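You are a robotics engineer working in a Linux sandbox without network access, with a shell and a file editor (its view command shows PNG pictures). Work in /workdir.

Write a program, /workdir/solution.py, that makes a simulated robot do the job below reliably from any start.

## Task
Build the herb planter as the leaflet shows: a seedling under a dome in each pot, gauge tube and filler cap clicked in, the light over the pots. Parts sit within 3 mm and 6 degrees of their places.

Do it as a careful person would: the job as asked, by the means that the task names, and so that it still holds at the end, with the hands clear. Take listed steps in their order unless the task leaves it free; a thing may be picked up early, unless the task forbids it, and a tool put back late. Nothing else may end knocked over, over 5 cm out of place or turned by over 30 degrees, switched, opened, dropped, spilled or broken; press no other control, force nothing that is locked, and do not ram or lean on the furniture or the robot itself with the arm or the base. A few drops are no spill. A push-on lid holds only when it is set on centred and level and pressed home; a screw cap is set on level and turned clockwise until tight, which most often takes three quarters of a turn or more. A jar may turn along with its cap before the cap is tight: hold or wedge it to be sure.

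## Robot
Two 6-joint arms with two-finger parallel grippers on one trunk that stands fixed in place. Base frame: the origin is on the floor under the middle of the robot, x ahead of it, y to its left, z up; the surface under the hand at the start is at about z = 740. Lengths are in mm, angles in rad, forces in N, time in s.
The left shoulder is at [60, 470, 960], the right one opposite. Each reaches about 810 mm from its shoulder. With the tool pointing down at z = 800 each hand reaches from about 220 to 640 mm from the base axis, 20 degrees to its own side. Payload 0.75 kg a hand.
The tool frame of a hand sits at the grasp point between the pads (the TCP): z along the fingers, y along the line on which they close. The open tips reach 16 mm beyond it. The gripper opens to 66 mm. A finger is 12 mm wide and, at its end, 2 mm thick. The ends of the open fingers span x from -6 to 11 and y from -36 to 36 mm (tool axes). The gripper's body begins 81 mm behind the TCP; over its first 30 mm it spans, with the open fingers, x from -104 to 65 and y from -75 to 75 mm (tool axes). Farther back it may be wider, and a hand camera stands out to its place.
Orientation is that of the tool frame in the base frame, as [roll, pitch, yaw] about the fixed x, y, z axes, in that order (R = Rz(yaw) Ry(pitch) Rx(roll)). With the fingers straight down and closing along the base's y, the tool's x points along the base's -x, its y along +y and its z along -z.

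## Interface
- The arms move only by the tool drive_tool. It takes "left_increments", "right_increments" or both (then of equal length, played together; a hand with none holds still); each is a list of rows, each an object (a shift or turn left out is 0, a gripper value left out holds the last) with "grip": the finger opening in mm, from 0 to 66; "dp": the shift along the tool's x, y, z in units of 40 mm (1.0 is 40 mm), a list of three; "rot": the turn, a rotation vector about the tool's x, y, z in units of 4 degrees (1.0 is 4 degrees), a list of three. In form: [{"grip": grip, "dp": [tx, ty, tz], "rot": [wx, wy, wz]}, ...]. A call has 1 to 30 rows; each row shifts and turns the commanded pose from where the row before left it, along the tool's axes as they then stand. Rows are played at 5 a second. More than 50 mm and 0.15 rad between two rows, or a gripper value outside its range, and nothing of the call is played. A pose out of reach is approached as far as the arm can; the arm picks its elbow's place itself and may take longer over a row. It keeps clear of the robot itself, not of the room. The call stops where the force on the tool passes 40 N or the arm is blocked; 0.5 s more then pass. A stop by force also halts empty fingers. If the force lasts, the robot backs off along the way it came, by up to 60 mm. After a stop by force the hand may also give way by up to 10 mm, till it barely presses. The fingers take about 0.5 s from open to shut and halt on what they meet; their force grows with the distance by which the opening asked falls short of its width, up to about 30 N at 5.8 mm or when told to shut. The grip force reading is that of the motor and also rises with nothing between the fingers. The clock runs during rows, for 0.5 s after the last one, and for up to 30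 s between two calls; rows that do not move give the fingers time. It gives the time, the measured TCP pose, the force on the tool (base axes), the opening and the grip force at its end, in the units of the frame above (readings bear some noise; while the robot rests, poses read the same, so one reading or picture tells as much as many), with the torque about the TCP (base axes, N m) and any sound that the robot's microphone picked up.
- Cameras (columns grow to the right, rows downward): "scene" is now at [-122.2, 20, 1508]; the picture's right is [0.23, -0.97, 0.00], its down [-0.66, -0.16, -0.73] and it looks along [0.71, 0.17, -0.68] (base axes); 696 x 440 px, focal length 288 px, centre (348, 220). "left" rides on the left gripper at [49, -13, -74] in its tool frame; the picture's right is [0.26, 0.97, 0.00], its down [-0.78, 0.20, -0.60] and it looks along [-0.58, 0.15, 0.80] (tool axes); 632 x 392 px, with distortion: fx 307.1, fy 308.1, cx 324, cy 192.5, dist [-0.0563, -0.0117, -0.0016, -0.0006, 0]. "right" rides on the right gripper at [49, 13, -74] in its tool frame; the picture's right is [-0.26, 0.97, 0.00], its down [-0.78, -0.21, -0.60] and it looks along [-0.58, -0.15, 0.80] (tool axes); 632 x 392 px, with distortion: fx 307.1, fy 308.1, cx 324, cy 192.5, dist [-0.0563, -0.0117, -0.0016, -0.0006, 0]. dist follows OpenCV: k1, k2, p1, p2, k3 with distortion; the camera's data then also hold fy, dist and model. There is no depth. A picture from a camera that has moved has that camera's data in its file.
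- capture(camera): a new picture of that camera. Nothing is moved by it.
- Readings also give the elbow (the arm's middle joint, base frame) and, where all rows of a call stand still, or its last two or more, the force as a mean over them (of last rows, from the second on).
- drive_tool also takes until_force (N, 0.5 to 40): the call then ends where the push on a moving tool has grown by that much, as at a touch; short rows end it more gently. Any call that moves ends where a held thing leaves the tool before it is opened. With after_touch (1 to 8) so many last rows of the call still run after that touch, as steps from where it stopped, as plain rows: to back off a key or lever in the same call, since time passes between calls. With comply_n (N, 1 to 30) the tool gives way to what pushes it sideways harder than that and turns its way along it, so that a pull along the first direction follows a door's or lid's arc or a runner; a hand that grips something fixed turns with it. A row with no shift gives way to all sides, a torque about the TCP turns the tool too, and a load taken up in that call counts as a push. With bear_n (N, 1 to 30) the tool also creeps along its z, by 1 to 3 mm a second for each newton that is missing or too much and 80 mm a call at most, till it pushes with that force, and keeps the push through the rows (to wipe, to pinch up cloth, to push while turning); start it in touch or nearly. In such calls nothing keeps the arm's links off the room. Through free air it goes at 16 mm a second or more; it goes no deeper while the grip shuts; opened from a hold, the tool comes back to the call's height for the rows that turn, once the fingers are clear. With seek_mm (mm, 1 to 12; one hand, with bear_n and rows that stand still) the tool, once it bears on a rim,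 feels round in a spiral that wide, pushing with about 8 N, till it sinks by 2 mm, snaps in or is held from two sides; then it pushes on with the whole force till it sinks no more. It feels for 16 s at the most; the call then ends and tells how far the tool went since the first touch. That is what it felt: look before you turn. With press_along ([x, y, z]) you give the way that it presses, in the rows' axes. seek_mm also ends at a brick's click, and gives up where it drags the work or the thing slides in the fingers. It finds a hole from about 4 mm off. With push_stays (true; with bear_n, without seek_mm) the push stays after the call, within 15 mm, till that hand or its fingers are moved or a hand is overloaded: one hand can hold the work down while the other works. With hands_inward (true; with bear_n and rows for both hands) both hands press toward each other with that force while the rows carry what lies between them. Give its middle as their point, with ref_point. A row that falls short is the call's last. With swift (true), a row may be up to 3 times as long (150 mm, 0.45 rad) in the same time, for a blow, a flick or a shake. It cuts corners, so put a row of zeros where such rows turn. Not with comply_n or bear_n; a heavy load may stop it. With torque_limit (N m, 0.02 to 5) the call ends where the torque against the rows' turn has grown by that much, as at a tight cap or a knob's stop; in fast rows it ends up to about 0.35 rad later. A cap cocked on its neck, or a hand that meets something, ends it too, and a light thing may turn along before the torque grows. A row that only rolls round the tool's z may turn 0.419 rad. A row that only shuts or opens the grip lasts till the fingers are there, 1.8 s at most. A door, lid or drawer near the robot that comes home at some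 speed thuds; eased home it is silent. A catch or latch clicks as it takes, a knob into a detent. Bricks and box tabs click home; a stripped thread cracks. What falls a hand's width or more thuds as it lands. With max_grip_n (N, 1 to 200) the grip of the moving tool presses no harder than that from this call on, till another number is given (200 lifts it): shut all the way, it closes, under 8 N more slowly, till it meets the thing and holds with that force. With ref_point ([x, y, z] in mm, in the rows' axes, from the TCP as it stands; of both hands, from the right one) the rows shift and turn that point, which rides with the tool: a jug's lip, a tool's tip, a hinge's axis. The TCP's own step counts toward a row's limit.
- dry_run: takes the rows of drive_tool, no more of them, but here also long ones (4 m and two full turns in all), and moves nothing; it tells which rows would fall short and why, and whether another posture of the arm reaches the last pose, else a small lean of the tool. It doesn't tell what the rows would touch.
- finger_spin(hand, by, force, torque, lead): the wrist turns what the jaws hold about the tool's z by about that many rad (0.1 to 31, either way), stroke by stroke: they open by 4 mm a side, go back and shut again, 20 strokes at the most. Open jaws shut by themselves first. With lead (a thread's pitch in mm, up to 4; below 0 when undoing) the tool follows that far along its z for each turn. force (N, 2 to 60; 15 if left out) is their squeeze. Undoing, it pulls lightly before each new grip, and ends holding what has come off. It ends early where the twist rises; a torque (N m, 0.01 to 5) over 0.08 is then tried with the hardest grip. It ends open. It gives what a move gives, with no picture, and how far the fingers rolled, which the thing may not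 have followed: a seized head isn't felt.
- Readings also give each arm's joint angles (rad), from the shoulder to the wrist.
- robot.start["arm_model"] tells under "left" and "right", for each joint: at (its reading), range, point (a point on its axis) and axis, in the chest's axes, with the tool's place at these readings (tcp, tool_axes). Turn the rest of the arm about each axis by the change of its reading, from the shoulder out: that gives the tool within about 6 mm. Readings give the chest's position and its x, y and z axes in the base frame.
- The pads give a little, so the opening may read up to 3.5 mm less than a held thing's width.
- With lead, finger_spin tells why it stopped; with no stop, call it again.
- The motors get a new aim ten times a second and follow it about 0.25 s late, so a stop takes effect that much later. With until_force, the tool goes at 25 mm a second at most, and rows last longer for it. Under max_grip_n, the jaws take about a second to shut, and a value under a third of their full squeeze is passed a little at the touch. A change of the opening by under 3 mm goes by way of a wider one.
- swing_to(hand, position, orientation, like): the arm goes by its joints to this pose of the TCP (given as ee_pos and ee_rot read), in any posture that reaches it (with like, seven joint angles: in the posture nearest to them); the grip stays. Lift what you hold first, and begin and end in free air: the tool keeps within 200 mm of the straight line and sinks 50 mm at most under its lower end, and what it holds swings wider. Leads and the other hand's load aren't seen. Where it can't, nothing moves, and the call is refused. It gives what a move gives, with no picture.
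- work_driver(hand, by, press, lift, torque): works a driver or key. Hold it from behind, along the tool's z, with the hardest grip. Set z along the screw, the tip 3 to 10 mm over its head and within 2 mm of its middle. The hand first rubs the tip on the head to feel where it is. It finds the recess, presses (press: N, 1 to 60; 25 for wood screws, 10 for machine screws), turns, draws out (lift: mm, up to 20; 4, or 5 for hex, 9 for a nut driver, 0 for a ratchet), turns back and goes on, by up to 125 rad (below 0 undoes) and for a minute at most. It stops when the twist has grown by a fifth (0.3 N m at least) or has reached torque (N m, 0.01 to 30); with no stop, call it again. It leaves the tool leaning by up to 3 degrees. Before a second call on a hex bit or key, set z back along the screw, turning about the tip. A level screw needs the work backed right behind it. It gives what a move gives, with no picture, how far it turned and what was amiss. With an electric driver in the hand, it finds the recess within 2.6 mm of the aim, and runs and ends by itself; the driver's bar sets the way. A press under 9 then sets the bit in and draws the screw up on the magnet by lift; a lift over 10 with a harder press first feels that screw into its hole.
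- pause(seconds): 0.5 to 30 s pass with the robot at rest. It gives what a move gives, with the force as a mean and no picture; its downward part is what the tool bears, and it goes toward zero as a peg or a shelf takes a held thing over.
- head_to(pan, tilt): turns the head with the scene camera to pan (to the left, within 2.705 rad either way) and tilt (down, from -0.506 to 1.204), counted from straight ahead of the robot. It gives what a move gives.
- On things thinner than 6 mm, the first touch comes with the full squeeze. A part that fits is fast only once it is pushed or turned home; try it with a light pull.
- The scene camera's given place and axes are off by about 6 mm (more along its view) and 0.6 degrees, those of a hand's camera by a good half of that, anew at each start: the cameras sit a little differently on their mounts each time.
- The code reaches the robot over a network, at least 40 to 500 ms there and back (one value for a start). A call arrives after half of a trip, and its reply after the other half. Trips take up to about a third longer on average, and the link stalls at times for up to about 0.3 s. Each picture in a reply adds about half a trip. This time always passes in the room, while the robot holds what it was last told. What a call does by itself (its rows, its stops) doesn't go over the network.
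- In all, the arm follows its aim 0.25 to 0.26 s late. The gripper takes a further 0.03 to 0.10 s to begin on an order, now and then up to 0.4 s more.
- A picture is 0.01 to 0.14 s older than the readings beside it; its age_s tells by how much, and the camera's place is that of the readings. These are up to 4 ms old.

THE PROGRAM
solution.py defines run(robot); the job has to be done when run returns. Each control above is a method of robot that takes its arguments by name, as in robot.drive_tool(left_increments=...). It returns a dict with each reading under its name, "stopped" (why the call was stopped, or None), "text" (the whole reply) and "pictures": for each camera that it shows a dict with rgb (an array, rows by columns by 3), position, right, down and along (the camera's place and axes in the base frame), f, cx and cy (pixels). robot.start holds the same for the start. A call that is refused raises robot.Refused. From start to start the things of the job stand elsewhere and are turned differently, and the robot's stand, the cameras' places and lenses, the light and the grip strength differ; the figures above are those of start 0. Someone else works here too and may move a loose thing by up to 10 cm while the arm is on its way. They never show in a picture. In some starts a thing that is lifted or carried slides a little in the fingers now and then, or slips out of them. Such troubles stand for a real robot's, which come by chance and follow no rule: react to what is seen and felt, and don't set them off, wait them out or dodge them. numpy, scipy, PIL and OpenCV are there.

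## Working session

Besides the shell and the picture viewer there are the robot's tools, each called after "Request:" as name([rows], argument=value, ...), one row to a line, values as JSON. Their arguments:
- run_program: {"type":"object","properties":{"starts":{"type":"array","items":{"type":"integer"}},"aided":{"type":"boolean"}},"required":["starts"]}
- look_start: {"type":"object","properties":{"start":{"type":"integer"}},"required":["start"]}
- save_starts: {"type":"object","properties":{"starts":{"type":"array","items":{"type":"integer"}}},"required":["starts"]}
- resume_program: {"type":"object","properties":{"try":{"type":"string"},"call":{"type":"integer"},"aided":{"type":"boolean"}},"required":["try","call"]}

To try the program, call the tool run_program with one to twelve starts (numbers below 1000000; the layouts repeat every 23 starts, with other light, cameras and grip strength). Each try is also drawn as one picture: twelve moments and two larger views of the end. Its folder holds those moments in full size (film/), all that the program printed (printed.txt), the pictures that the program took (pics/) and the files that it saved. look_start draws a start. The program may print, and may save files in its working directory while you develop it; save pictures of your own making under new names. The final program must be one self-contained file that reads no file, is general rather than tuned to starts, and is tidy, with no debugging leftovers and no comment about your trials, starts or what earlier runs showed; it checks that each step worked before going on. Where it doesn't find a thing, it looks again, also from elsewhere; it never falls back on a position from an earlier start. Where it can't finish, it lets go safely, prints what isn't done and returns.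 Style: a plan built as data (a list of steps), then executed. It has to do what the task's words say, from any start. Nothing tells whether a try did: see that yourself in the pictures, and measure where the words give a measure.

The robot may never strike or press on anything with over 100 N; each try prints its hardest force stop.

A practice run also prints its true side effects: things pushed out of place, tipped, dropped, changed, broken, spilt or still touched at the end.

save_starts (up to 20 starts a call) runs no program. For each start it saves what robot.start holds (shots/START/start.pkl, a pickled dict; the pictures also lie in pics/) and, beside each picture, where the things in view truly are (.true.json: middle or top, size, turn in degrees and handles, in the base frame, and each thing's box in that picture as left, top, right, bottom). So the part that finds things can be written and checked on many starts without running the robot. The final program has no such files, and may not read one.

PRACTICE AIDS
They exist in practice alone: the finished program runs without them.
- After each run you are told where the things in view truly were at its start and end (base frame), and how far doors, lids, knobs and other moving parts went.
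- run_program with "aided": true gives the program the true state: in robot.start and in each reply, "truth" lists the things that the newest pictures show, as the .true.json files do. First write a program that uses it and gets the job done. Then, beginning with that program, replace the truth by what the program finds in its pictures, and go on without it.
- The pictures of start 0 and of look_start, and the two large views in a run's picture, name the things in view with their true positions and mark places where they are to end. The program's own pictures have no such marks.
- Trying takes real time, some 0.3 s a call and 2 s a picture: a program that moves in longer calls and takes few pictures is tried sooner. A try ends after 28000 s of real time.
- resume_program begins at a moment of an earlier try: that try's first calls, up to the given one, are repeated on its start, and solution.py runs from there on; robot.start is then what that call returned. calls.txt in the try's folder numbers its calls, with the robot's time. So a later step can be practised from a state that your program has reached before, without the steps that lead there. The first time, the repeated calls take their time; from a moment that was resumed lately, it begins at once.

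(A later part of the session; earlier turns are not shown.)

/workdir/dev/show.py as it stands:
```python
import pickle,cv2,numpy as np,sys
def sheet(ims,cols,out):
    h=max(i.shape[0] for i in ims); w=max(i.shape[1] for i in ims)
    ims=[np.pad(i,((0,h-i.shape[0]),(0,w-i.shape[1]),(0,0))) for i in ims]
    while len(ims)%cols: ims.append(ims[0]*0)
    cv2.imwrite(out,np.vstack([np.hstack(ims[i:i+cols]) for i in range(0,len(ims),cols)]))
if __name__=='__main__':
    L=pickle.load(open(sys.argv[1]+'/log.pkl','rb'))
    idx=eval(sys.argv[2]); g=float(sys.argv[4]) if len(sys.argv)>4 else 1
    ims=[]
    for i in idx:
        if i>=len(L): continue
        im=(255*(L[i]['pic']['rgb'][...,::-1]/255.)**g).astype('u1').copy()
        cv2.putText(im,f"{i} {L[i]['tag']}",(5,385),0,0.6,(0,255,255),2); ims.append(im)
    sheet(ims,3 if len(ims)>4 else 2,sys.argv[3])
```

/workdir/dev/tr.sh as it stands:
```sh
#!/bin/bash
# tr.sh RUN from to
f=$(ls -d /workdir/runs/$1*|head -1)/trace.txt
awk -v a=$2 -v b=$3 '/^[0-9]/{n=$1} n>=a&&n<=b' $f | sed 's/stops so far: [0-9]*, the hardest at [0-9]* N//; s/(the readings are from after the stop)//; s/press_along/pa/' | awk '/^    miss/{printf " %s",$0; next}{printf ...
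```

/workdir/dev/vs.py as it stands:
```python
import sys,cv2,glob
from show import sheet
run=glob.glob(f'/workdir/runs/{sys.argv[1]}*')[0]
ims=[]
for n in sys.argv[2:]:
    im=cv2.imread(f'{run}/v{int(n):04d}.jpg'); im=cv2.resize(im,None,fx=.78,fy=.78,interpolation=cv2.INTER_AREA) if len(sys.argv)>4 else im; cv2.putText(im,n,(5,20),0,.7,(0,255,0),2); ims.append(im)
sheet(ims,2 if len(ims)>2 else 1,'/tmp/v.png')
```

```bash
cd /workdir/dev; ./tr.sh 034_start70 167 232 230 | grep -v capture;  ./tr.sh 034_start70 488 503 230 | grep -v capture; ./tr.sh 034_start72 618 680 230 | grep -v capture
```

```text
 refit deck step [0. 0. 0.] [0.3 0.5 0. ] doubt [0.1 0.1 0.1] [0.2 0.1 0.2] rating 1.01 seen 234 vs truth 
 fit_seated float step [-0.3 0.1 0. ] [ 0.7 -0.5 -0.1] doubt [0.4 0.7 2. ] [1. 0.5 2.2] rating 0.60 seen 31 vs truth 
 verdict float rating 0.60 True
 CHECKPOINT float 167
 route 7.7 filler cap True right tilt 39 q [0.15, 0.53, 2.18, 0.68, 0.98, -2.71] [1.13, 1.01, 0.86, -0.14, 0.6, 0.21]
168 381s r 21 [ 290.1 -322.6 841.9] F [0.3 1. 3.1] gap 21.4 0.1 
 refit filler cap step [0. 0. 0.] [0.4 1.3 0. ] doubt [0.1 0.1 0. ] [0.1 0.2 0.6] rating 0.96 seen 61 vs truth 
170 384s r 13 [ 288.3 -325. 788.9] F [-2.1 -0.1 2.2] gap 49.5 0.1 
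171 386s r 6 [ 293. -324.7 786.7] F [-4.2 -1.9 2.7] gap 49.5 0.1 miss [ 0.3 -1. 0.3] [ 0. 0.2 -0.5]
 refit filler cap step [0. 0. 0.] [ 0.9 -0.4 0. ] doubt [0.1 0.1 0. ] [0.2 0.3 0.3] rating 0.73 seen 98 vs truth 
173 388s r 6 [ 293.6 -324.1 779.6] F [-2.6 -1. 1.8] gap 49.5 0.0 miss [0. 0. 0.1] [0. 0.2 0.3]
174 390s r 5 [ 294.8 -322.6 771. ] F [-1.7 -0.7 2.8] gap 49.5 0.1 
 lowered [ 1.3 1.3 -0.2]
175 392s r 5 [ 294.9 -323.5 765.6] F [-2.9 -2.4 11.3] gap 49.0 0.1 
 TROUBLE something is in the way of the right hand
176 394s r 10 [ 295.2 -318.2 803. ] F [ 2.6 0.3 -4.3] gap 49.5 0.0 
177 395s r 0 {'position': [295.2, -318.2, 818.0], 'orientation': [3.11, 0.71, -0.82]} [ 292.1 -319.1 810.7] F [ 3.1 0.9 -5.1] gap 49.5 0.1 
 route 7.7 filler cap True right tilt 39 q [0.15, 0.53, 2.17, 0.68, 0.99, -2.7] [1.13, 1.01, 0.86, -0.14, 0.6, 0.21]
178 404s r 13 [ 292.1 -323.2 841.1] F [0. 0.9 2.4] gap 49.5 0.1 
 refit filler cap step [0. 0. 0.] [-0.6 0.2 0. ] doubt [0.1 0.1 0. ] [0.1 0.2 0.6] rating 0.93 seen 61 vs truth 
180 407s r 13 [ 289.5 -325. 789.5] F [-2.4 -0.8 2.8] gap 49.5 0.0 
181 409s r 6 [ 293. -325. 785.3] F [-4. -2.3 1.6] gap 49.5 0.1 miss [ 0.1 -1. -1.1] [-0.1 0.2 -0.3]
 refit filler cap step [0. 0. 0.] [ 0.5 -0.3 0. ] doubt [0.1 0.1 0. ] [0.2 0.2 0.2] rating 0.80 seen 97 vs truth 
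183 411s r 6 [ 292.5 -324.3 779.9] F [-2.5 -1. 2.6] gap 49.5 0.1 miss [-0.9 -0.1 0.4] [0.3 0.2 0. ]
184 413s r 5 [ 293.7 -324.2 771.6] F [-3.2 -0.6 2.9] gap 49.5 0.0 
 lowered [ 0.3 -0.2 0.2]
185 415s r 5 [ 293.6 -324.3 765. ] F [-4.2 -2.9 10.4] gap 49.0 0.1 
 TROUBLE something is in the way of the right hand
186 417s r 10 [ 294.4 -317.4 802.1] F [ 2. -0.5 -4.8] gap 49.5 0.0 
187 418s r 0 {'position': [294.4, -317.4, 817.1], 'orientation': [3.12, 0.71, -0.81]} [ 291.6 -317.9 810.2] F [ 3.5 0.9 -4.4] gap 49.5 0.1 
 route 7.7 filler cap True right tilt 39 q [0.15, 0.53, 2.17, 0.68, 0.98, -2.7] [1.13, 1.01, 0.86, -0.14, 0.6, 0.21]
188 428s r 13 [ 292.1 -324. 841.3] F [ 0.1 -0.1 3. ] gap 49.5 0.1 
 refit filler cap step [0. 0. 0.] [-0.7 0.4 0. ] doubt [0.1 0.1 0. ] [0.1 0.2 0.6] rating 0.94 seen 61 vs truth 
190 431s r 13 [ 287.8 -324.9 788.3] F [-3.5 -0.1 2.7] gap 49.5 0.0 
191 433s r 6 [ 294.5 -324.4 786.2] F [-3.3 -1.2 2.2] gap 49.5 0.1 miss [ 1.7 -0.5 -0.2] [-0. -0.1 -0.4]
 refit filler cap step [0. 0. 0.] [ 0.6 -0.3 0. ] doubt [0.1 0.1 0. ] [0.2 0.2 0.2] rating 0.81 seen 96 vs truth 
193 435s r 6 [ 293.3 -324.4 779.3] F [-3.5 -0.2 2.3] gap 49.5 0.0 miss [-0.1 -0.3 -0.2] [ 0.2 -0. -0.1]
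194 437s r 5 [ 293.3 -323.8 772.4] F [-2.6 -1. 3.5] gap 49.5 0.1 
 lowered [-0. 0.2 1.3]
195 438s r 5 [ 293.1 -323.8 764.4] F [-4.6 -2.7 10.3] gap 49.0 0.0 
 lowered [-0.2 0. 1.6]
196 440s r 3 [ 293.4 -323.7 763.4] F [-4.5 -1.4 6.6] gap 32.2 33.3 
197 442s r 9 [ 293.9 -317.5 791.7] F [ 2.5 1.8 -4.9] gap 32.2 33.0 
198 449s r 28 [343.7 123.6 857.9] F [-0.1 1. 3. ] gap 32.2 32.6 
 load filler cap step [ 0.5 2. -0. ] [-0.8 -0.3 0.3] doubt [0.9 0.3 0.9] [0.2 0.2 0.4] rating 0.74 seen 68 vs truth 
 refit deck step [ 0. 0. -0.3] [-0.6 0.3 0. ] doubt [0.1 0.1 0.2] [0.3 0.1 0.2] rating 0.87 seen 155 vs truth 
200 452s r 7 [361.9 153.5 838.7] F [-3.2 -8.1 2.5] gap 32.2 33.0 
201 454s r 7 [368.8 158.2 847.1] F [-0.5 2.2 2.2] gap 32.2 32.7 miss [3.6 0.6 2.2] [ 0.6 -0.3 -0.3]
 load filler cap step [0.2 1.8 0.1] [-0.4 -0.2 -0.4] doubt [0.9 0.3 0.9] [0.2 0.2 0.4] rating 0.72 seen 67 vs truth 
 refit deck step [ 0. 0. -0.1] [0.1 0. 0. ] doubt [0.1 0.1 0.2] [0.4 0.3 0.3] rating 0.84 seen 152 vs truth 
203 456s r 6 [365.8 158.8 840.8] F [-0.6 0. 2.7] gap 32.2 33.3 miss [-0.1 0.6 2.6] [ 0.2 -0.1 0.2]
204 458s r 7 [366.2 158.5 837.4] F [-0.6 -0.7 2.5] gap 32.2 32.8 miss [ 0.1 0.1 -1.2] [-0.3 0.1 -0.2]
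205 462s r 14 {'bear_n': 3.0, 'pa': [0.65, 0.05, 0.76]} [366.7 158.8 832.8] F [-1.3 -3.1 5.5] gap 32.2 32.7 
 touched [0.8 0.4 7. ]
206 464s r 12 [365.3 156.2 830.7] F [2.1 4.9 7.2] gap 32.2 33.1 
 pressed 8.0 [-1.1 -2.4 4.9]
207 466s r 5 [365.3 156.2 830.7] F [2.6 4.4 7.9] gap 32.2 32.5 
 pressed 8 [-1.1 -2.4 4.9]
208 468s r 9 [366.3 157.7 831.4] F [2.3 2.4 0.8] gap 32.2 33.1 
 rested [ 0.2 -0.8 5.6]
209 470s r 3 [364.8 157.9 829.4] F [1.2 4. 0.5] gap 50.2 0.0 
210 472s r 9 [368.6 161.7 857.8] F [ 1.2 2.9 -3.7] gap 50.2 0.1 
211 473s r 0 {'position': [368.6, 161.7, 872.8], 'orientation': [-3.08, 0.71, -2.07]} [366.6 158.2 854.5] F [-1.4 -5.5 -1. ] gap 50.2 0.1 
212 475s r 8 [317.6 123.4 862.8] F [ 2.6 7.8 -0.1] gap 50.2 0.0 
 refit deck step [0. 0. 0.5] [ 0.4 -1.5 0. ] doubt [0.1 0.1 0.2] [0.2 0.1 0.2] rating 0.82 seen 276 vs truth 
 fit_seated filler cap step [ 1.3 -1.1 0. ] [1.3 1. 3.2] doubt [0.6 0.6 2. ] [0.8 0.5 0.5] rating 1.04 seen 59 vs truth 
 verdict filler cap rating 1.04 True
214 483s r 28 [ 163.8 -559.2 1019.6] F [ 3.4 -0.8 2.1] gap 50.2 0.0 
215 488s l 19 [375.9 160. 869.1] F [0.1 0.4 2.9] gap 2.7 0.0 
216 489s l 6 [378.2 159.2 863.7] F [-0.4 -0.1 2.4] gap 2.7 0.2 miss [ 1. 0.6 -0.3] [-0. 0. -0.]
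 refit deck step [0. 0. 0.3] [ 0.3 -0. 0. ] doubt [0.1 0.1 0.1] [0.1 0.2 0.2] rating 0.96 seen 200 vs truth 
218 492s l 6 [378. 158.8 852.4] F [-2.5 1.9 1.2] gap 2.7 0.0 miss [1.1 0.1 0.3] [ 0. -0. 0.]
219 495s l 14 {'bear_n': 3.0, 'pa': [-0.07, -0.06, 0.99]} [377.7 157.9 841.3] F [0.1 0.8 6.1] gap 2.9 0.0 
 poked [ 0.9 -0.6 3.2]
220 497s l 7 [376.2 159. 840.5] F [ 7.1 -5.2 6.7] gap 3.0 0.9 heard: snap
 pressed 10 [-0.6 0.4 2.4]
221 499s l 5 [374.3 160.3 840.8] F [-1.6 2.5 -1. ] gap 2.7 0.0 
222 501s l 9 [377.8 159.4 869.4] F [ 1.5 -0.7 -4.1] gap 2.7 0.0 
223 502s l 0 {'position': [377.8, 159.4, 884.4], 'orientation': [3.1, -0.09, 1.93]} [374.1 162.8 872.7] F [-1.7 1.3 -1.7] gap 2.7 0.1 
 CHECKPOINT filler cap 223
 route 0.0 gauge tube True right tilt 0 q [0.78, 0.32, 2.14, 0.0, 0.68, 0.27] [0.92, 0.64, 1.3, 0.0, 1.2, 0.43]
224 507s l 19 [ 155.5 562.2 1016.7] F [2.3 1.7 0.8] gap 2.7 0.1 
225 510s r 15 [ 277.7 -233.6 867.4] F [-0.5 0.7 1.7] gap 50.2 0.1 
 refit gauge tube step [ 0. 0. -0.] [0. 1. 0.] doubt [0.1 0.1 0. ] [0.3 0.2 0.8] rating 1.29 seen 153 vs truth 
227 513s r 6 [ 296.6 -228.2 829.6] F [-0.5 -0.2 2.6] gap 32.2 0.0 
228 515s r 7 [ 300. -226.5 828.4] F [-1.1 -0.2 1.5] gap 32.2 0.1 miss [ 1.5 -0. 0.8] [ 0.3 -0.1 0.2]
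 refit gauge tube step [0. 0. 0.] [ 0.2 -0. 0. ] doubt [0.1 0.1 0. ] [0.2 0.1 0.7] rating 1.18 seen 183 vs truth 
230 517s r 6 [ 299.2 -226.1 821.1] F [-0.1 -0.1 1.6] gap 32.2 0.0 miss [0.5 0.3 0.5] [ 0. 0.1 -0.1]
231 519s r 6 [ 298.7 -226.5 807.1] F [ 1.6 -0.1 1.8] gap 32.2 0.1 
 lowered [ 0.2 -0.3 -0.1]
232 520s r 6 [ 298.7 -225.7 793.1] F [1. 0.2 2.6] gap 32.2 0.0 
 lowered [ 0.4 0.3 -0.2]

488 1034s r 10 [301.8 -66.3 883.5] F [-2.7 -2.3 1.9] gap 30.4 33.0 
489 1036s r 7 [303.8 -64.6 881.5] F [-5.4 -5.6 1.1] gap 30.4 32.9 miss [ 0.2 -0.8 -0.7] [-0.1 0.2 -0.3]
 load seedling step [-0.4 1.1 0.2] [-0.4 0. -3.2] doubt [1. 0.3 0.8] [0.4 0.3 0.5] rating 0.76 seen 47 vs truth 
 refit deck step [0. 0. 0.] [0. 0. 0.] doubt [0.1 0.1 0.3] [0.9 1. 0.6] rating 0.63 seen 19 vs truth 
491 1038s r 7 [303.7 -63.1 875.6] F [-4.6 -4.5 1.2] gap 30.4 33.3 miss [ 1.2 0.5 -0.1] [ 0.2 -0.3 0.1]
492 1040s r 5 [303.7 -62.5 867. ] F [0.2 0.5 1.2] gap 30.4 32.5 
 lowered [1.4 1.2 2.3]
493 1042s r 6 [301.8 -63.4 854. ] F [0.9 1. 2.3] gap 30.4 33.3 
 lowered [-0.8 0.2 0.1]
494 1043s r 5 [301.1 -64.4 841.5] F [-4.4 -3.6 1.8] gap 30.4 32.8 
 lowered [-1.8 -1.1 -1.5]
495 1045s r 7 [303.1 -64.4 842.3] F [-5.6 -5. 2.5] gap 30.4 33.1 heard: pop miss [-0. -1. -0.6] [-0.2 0.6 -0.4]
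496 1047s r 5 [302.1 -63.6 831. ] F [-6.1 -6.7 2.4] gap 30.3 33.2 
 lowered [-0.3 -0.5 -0.1]
497 1048s r 3 [302.3 -63.1 830.8] F [-0.2 -1.5 2.4] gap 42.4 0.0 
498 1051s r 11 [297.8 -53.8 878.6] F [ 1.5 2.3 -2.8] gap 42.3 0.0 
499 1052s r 0 {'position': [297.8, -53.8, 893.6], 'orientation': [3.13, 1.05, -0.3]} [296.2 -55.5 880.4] F [ 1.4 1.8 -1.7] gap 42.3 0.0 
500 1056s r 15 [303.2 -69.2 907.8] F [2. 5.2 0.5] gap 42.3 0.1 
 refit deck step [ 0. 0. -0.3] [-1. 0.1 0. ] doubt [0.1 0.1 0.1] [0.1 0.2 0.3] rating 0.89 seen 201 vs truth 
 fit_seated seedling step [-0.1 0.6 -0. ] [-0.5 0.1 0.6] doubt [1.1 1.3 2. ] [1.3 1. 1. ] rating 0.78 seen 55 vs truth 
 verdict seedling 4 rating 0.78 True
 CHECKPOINT seedling 4 501
 route 2.8 dome True right tilt 32 q [0.52, 0.84, 1.34, -0.61, 0.58, 1.08] [1.16, 0.93, 0.91, 0.07, 0.74, -0.14]
502 1064s r 29 [ 564.5 -211.9 839.4] F [0.8 1.6 2.2] gap 42.3 0.0 
 refit dome step [ 0. 0. -0.] [0.2 0.9 0. ] doubt [0.1 0.1 0. ] [0.4 0.2 0.5] rating 0.94 seen 98 vs truth 

618 1272s l 5 [635.1 280.4 847.2] F [-4.1 1.4 1.3] gap 31.2 0.0 
 lowered [ 1.2 -1. 1.4]
619 1274s l 7 [632.6 285. 841. ] F [ 6.3 -2. 0.8] gap 31.2 0.0 miss [-1.3 3.6 -4.8] [0.5 0.2 0.6]
620 1276s l 7 [633.8 281.3 846.8] F [-6.1 2.1 0.8] gap 31.2 0.0 miss [ 0. -0.4 1.5] [-0.3 0.2 -0.2]
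621 1277s l 3 [633.7 281.2 846.8] F [-12. 4.3 0.1] gap 15.1 21.1 
622 1280s l 9 [637.4 281.1 868.7] F [ 0.7 -0.3 -5.1] gap 15.1 20.5 
623 1283s l 21 [583.6 207.4 969.8] F [ 3.4 -1. 2. ] gap 0.0 16.4 stopped in row 10 (left hand): the held thing left the tool; the commanded pose is now the measured one
 TROUBLE the post slipped out
624 1284s l 3 [584.2 208.4 969.7] F [ 3.5 -1.7 2. ] gap 0.0 16.1 
625 1287s l 12 [546.8 261.3 944.4] F [ 7.2 -3.1 2.3] gap 66.0 0.1 
627 1290s l 11 [521.4 227.4 942.1] F [ 8.9 -4.7 1.5] gap 66.0 0.1 
629 1294s l 14 [501.7 140.2 931.7] F [ 1.4 -0.9 2.8] gap 66.0 0.0 
 fit_seated post step [0. 0. 0.] [0. 0. 0.] doubt [3. 3. 2.] [2. 2. 2.5] rating 0.00 seen 0 vs truth 
 verdict post rating 0.00 True
 reviewed; lost [] missing [] not upright [('post', [596.0, 362.0, 751.0], 90)]
 TROUBLE no grasp takes the post to its seat
631 1301s l 10 [507.8 146.7 963.4] F [ 0.3 -0.2 -4.3] gap 66.0 0.0 
632 1302s l 0 {'position': [507.8, 146.7, 978.4], 'orientation': [3.1, 0.39, -2.53]} [506.1 148. 970.2] F [-8.4 8.8 -2.3] gap 66.0 0.0 
633 1307s l 20 [555.3 424.9 939. ] F [7. 0.2 2.3] gap 66.0 0.1 
635 1310s l 13 [523.7 370.9 937.2] F [ 6.6 -1.5 0.3] gap 66.0 0.1 
637 1314s l 13 [558.4 315.4 946.1] F [ 0.8 -0.6 3. ] gap 66.0 0.1 
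 fit_seated post step [0. 0. 0.] [0. 0. 0.] doubt [3. 3. 2.] [2. 2. 2.5] rating 0.00 seen 0 vs truth 
 verdict post rating 0.00 True
 reviewed; lost [] missing [] not upright [('post', [595.0, 362.0, 752.0], 90)]
 TROUBLE no grasp takes the post to its seat
639 1324s l 10 [560.4 316.5 984.9] F [-7.8 3.5 -3.8] gap 66.0 0.0 
640 1325s l 0 {'position': [560.4, 316.5, 999.9], 'orientation': [3.09, 0.07, -2.24]} [558.2 317. 991.9] F [-12. 3.8 -3.6] gap 66.0 0.0 
641 1330s l 21 [556. 424.4 938.9] F [ 7.3 -0.7 1.6] gap 66.0 0.2 
643 1333s l 13 [523.1 370. 938.1] F [ 8.3 -2.5 1.2] gap 66.0 0.1 
645 1337s l 13 [557.2 315. 947.2] F [ 0.7 -0.8 2.6] gap 66.0 0.1 
 fit_seated post step [0. 0. 0.] [0. 0. 0.] doubt [3. 3. 2.] [2. 2. 2.5] rating 0.00 seen 0 vs truth 
 verdict post rating 0.00 True
 reviewed; lost [] missing [] not upright [('post', [596.0, 362.0, 752.0], 90)]
 route 8.2 post True left tilt 45 q [-0.13, 0.83, 1.55, 1.09, 0.87, 1.02] [0.62, 0.76, 1.09, 0.81, 1.35, -1.74]
647 1349s l 11 [581.3 385.1 822.2] F [ 0.8 -0.9 3.1] gap 66.0 0.0 
 refit post step [ 0. 0. -0.] [ 0.2 -2.1 0. ] doubt [0.1 0.1 0.2] [0.3 0.7 0.8] rating 1.10 seen 71 vs truth 
649 1352s l 13 [576. 394.7 792.1] F [ 0.5 -0.4 2.1] gap 31.0 0.1 
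650 1354s l 7 [576.4 396.6 788.8] F [-2. 0.4 3.3] gap 31.0 0.1 miss [-1.6 1.5 -2.6] [-0. 0.2 0.3]
 refit post step [ 0. 0. -0.] [-0.6 1.2 0. ] doubt [0.1 0.1 0.1] [0.2 0.2 0.7] rating 1.11 seen 93 vs truth 
652 1357s l 6 [574.8 396.6 783. ] F [-6. -1.1 2.6] gap 31.0 0.0 miss [-2.6 0.3 -1.5] [0. 0.6 0.1]
653 1359s l 7 [577.3 396.7 784.2] F [-6.3 0.5 2.3] gap 31.0 0.0 miss [ 0.1 0.4 -0.1] [ 0. -0.1 0.1]
654 1360s l 5 [577.3 396.1 773.7] F [-6.1 -0.5 2.9] gap 31.0 0.0 
 lowered [-0.3 -0.1 -0.1]
655 1362s l 5 [579.4 395.7 763.7] F [-6.9 -1.6 2.8] gap 31.0 0.1 
 lowered [ 1.7 -0.4 0.3]
656 1364s l 7 [578.2 395.9 764.1] F [-0.7 -0.2 2.6] gap 31.0 0.0 miss [ 0.4 -0.1 0.6] [-0.2 -0.3 -0.1]
657 1365s l 3 [578.3 395.6 764. ] F [-3.1 0.1 1.3] gap 15.1 21.1 
658 1368s l 9 [586.7 391.6 797.1] F [ 5.9 0.5 -5.8] gap 15.1 21.0 
659 1374s l 26 [526.9 255.2 877.6] F [ 0.8 0.9 -4.7] gap 15.1 21.3 
660 1380s l 26 [432.7 166.1 959.2] F [ 6.6 -2.8 0.4] gap 15.1 21.1 
 load post step [-0.8 -0.2 -1. ] [-0.1 -0.1 -0.7] doubt [0.4 1.4 0.5] [0.7 0.2 0.6] rating 1.08 seen 50 vs truth 
 refit deck step [0. 0. 0.2] [0.5 0.2 0. ] doubt [0.1 0.1 0.2] [0.2 0.5 0.3] rating 0.91 seen 204 vs truth 
662 1384s l 10 [420.7 50.3 948.5] F [ 2. -0.2 2. ] gap 15.1 21.1 
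663 1386s l 7 [422. 50.5 945.1] F [ 0.3 -0.6 1.8] gap 15.1 20.9 miss [ 1.1 2. -3.3] [ 0.1 -0.1 0.1]
 load post step [-0.4 0.6 -0.8] [-0.3 -0. -0.6] doubt [0.4 1.4 0.6] [0.7 0.2 0.6] rating 1.04 seen 50 vs truth 
 refit deck step [0. 0. 0.] [0. 0. 0.] doubt [0.1 0.1 0.2] [0.4 0.9 0.5] rating 1.04 seen 30 vs truth 
665 1388s l 7 [421.5 48.3 945.8] F [ 1.2 -1.3 1.1] gap 15.1 20.8 miss [-0. -0.3 3.4] [ 0.1 0.2 -0.1]
666 1390s l 7 [421.2 48.6 941.4] F [ 1.2 -0.6 1.1] gap 15.1 21.1 miss [ 0.5 0. -1.4] [ 0. -0.2 -0.1]
667 1395s l 23 {'bear_n': 3.0, 'pa': [0.7, 0.06, 0.69]} [420.9 47.8 935.3] F [-1.4 2.2 4.5] gap 15.1 20.8 
 touched [-0.3 -1.1 21.8]
668 1397s l 7 [419.5 49.7 928.4] F [-0.5 -1.4 1.3] gap 15.1 21.3 
 pressed 3.0 [-0. 3.6 14.6]
669 1399s l 5 [420. 48.7 929.9] F [ 2.8 -1.2 1.9] gap 15.1 20.9 
670 1403s l 16 {'bear_n': 3.0, 'pa': [0.7, 0.06, 0.7]} [421.1 47.1 912. ] F [0.6 1.1 5.5] gap 15.1 21.1 
 touched on [ 0.3 -1.3 -1.9]
671 1404s l 4 [421. 47.1 912. ] F [ 2.1 -1.1 2.5] gap 15.1 21.3 
 rested [ 0.2 -1.3 -1.9]
672 1405s l 3 [420. 47.4 911.8] F [ 0.6 -0.9 0.6] gap 32.2 0.1 
673 1408s l 12 [417.3 34.8 973.8] F [ 0.7 0.2 -4.3] gap 32.2 0.1 
674 1409s l 0 {'position': [417.3, 34.8, 988.8], 'orientation': [-3.03, 0.89, 1.08]} [416.3 36.1 977.4] F [-7.2 5. -1.9] gap 32.2 0.1 
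675 1413s l 16 [395.7 75. 980.5] F [ 9.9 -10.9 2.3] gap 32.2 0.1 
 refit deck step [ 0. 0. -0.3] [-0.4 -0.3 0. ] doubt [0.1 0.1 0.2] [0.3 0.3 0.5] rating 1.02 seen 134 vs truth 
 fit_seated post step [-0.1 0.2 0.4] [-0.1 -0.6 -0.9] doubt [0.7 0.6 0.8] [1.1 1.3 1.2] rating 0.93 seen 76 vs truth 
 verdict post rating 0.93 True
 CHECKPOINT post 676
 route 0.9 lamp True left tilt 16 q [0.33, 0.49, 1.96, -0.1, 0.43, 0.22] [0.92, 0.58, 1.12, -0.1, 1.17, 0.36]
677 1418s l 15 [462.2 341.4 837.1] F [0.9 0.3 3.1] gap 32.2 0.1 
 refit lamp step [0. 0. 0.1] [0.3 0.1 0. ] doubt [0.1 0.1 0.3] [0.2 0.1 0.4] rating 1.08 seen 162 vs truth 
679 1420s l 7 [474.8 343.1 797.7] F [ 1.9 -0.3 2. ] gap 41.0 0.1 
680 1422s l 7 [475.9 341.4 797.8] F [0.3 0.2 1.5] gap 41.0 0.0 miss [-0.1 -0.4 0.8] [ 0. -0. 0.2]
```

```bash
cd /workdir/dev; ./tr.sh 034_start70 462 490 200 | grep -E "route|TROUBLE|review|refit seed"; grep -n "heard\|CHECKPOINT\|poked" /workdir/runs/034_start70*/trace.txt | cut -c1-150 | tail -22; python vs.py 034_start70 490 501
```

```text
 refit seedling step [0. 0. 0.] [0.2 0.8 0. ] doubt [0.1 0.1 0. ] [0.7 0.3 0.6] rating 1.06 seen 58 vs truth 
 refit seedling step [0. 0. 0.] [0. 0. 0.] doubt [0.1 0.1 0. ] [0.7 0.3 0.2] rating 0.49 seen 55 vs truth 
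 refit seedling step [0. 0. 0.] [0. 0. 0.] doubt [0.1 0.1 0. ] [0.7 0.3 0.2] rating 0.49 seen 55 vs truth 
 TROUBLE the seedling is not where it was
 reviewed; lost [] missing [] not upright []
 route 12.9 seedling True right tilt 56 q [0.41, 1.21, 0.69, -0.47, 0.29, 0.54] [0.71, 0.94, 1.12, 0.79, 1.69, -2.28]
 refit seedling step [ 0. 0. -0.] [0.5 0.2 0. ] doubt [0.1 0.1 0. ] [0.8 0.2 0.6] rating 1.05 seen 58 vs truth 
 refit seedling step [ 0. 0. -0.] [0.3 0.2 0. ] doubt [0.1 0.1 0. ] [0.5 0.2 0.3] rating 0.64 seen 47 vs truth 
398:    CHECKPOINT gauge tube 249
445:    CHECKPOINT pot 1 275
496:    CHECKPOINT pot 2 303
546:    CHECKPOINT pot 3 330
594:    CHECKPOINT pot 4 356
642:    CHECKPOINT seedling 1 382
694:    CHECKPOINT seedling 2 410
781:    CHECKPOINT seedling 3 460
842:495 1045s r 7  [303.1 -64.4 842.3] F [-5.6 -5.   2.5] gap 30.4 33.1 heard: pop
854:    CHECKPOINT seedling 4 501
910:    CHECKPOINT dome 1 531
1000:    CHECKPOINT dome 2 578
1060:    CHECKPOINT dome 3 610
1134:    CHECKPOINT dome 4 649
1210:    CHECKPOINT post 690
1261:    CHECKPOINT lamp 716
1280:    CHECKPOINT inspect 722
1289:728 1521s r 14 {'bear_n': 3.0, 'press_along': [0.09, -0.01, 1.0]} [359.2 -64.9 882.1] F [-2.2 -4.4  3. ] gap 3.0 0.1 heard: snap
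1290:    poked [-0.3  0.3  2.8]
1294:    CHECKPOINT gauge tube 731
1314:    CHECKPOINT inspect 738
1316:    CHECKPOINT withdraw 739
```

View /tmp/v.png

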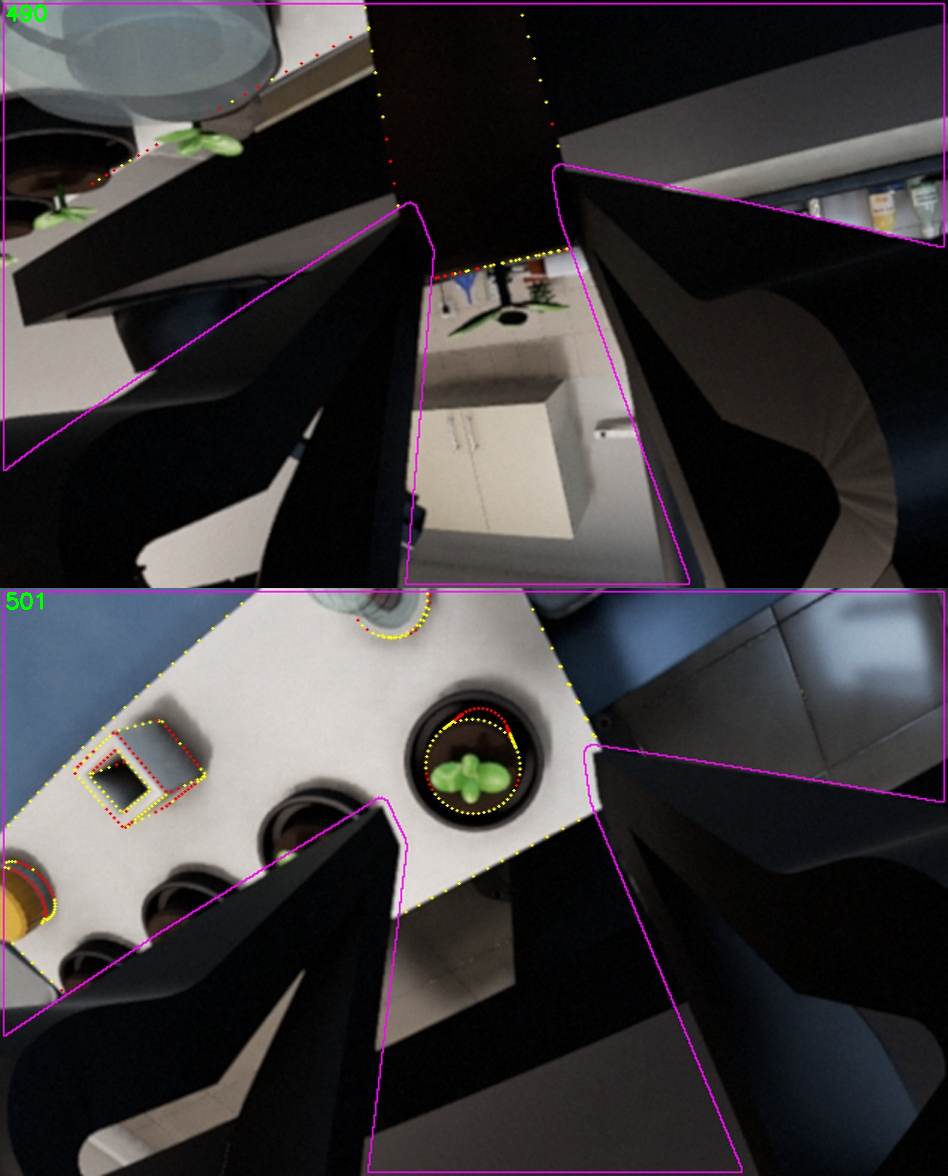

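```bash
cd /workdir/dev; ls *.py worlds | tr '\n' ' '; cat ed.py; cat build.py; grep -l "find_siting_move" *.py
```

```text
b1.py b2.py bench.py build.py cache_worlds.py deckfit.py design.py dims.py dv.py ed.py ends.py exp.py harness.py kin0.py mock.py mosaic.py plan_draw.py plot.py rel.py show.py slides.py sol.py sv.py t1.py t10.py t11.py t12.py t13.py t14.py t15.py t16.py t17.py t18.py t19.py t2.py t20.py t21.py t22.py t23.py t24.py t3.py t30.py t31.py t32.py t33.py t4.py t40.py t41.py t5.py t50.py t51.py t52.py t53.py t54.py t6.py t60.py t61.py t62.py t63.py t7.py t74.py t75.py t76.py t8.py t9.py vis.py vs.py xlib.py  worlds: w0.pkl w1.pkl w10.pkl w11.pkl w12.pkl w13.pkl w14.pkl w15.pkl w16.pkl w17.pkl w18.pkl w19.pkl w2.pkl w20.pkl w21.pkl w22.pkl w3.pkl w4.pkl w5.pkl w6.pkl w7.pkl w8.pkl w9.pkl def sub(p,*pairs):
    p='/workdir/dev/src/'+p; s=open(p).read()
    for a,b in zip(pairs[::2],pairs[1::2]):
        assert s.count(a)==1,(p,a,s.count(a)); s=s.replace(a,b)
    open(p,'w').write(s)
def cut(p,a,b,new):
    p='/workdir/dev/src/'+p; s=open(p).read(); i=s.index(a); j=s.index(b,i) if b else len(s)
    open(p,'w').write(s[:i]+new+s[j:])
import glob,sys
src='\n\n'.join(open(f).read().rstrip('\n')+'\n' for f in sorted(glob.glob('/workdir/dev/src/*.py')))
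import os
if open('/workdir/dev/sol.py').read()!=src: open('/workdir/dev/sol.tmp','w').write(src); os.replace('/workdir/dev/sol.tmp','/workdir/dev/sol.py')
sol.py
t40.py
```

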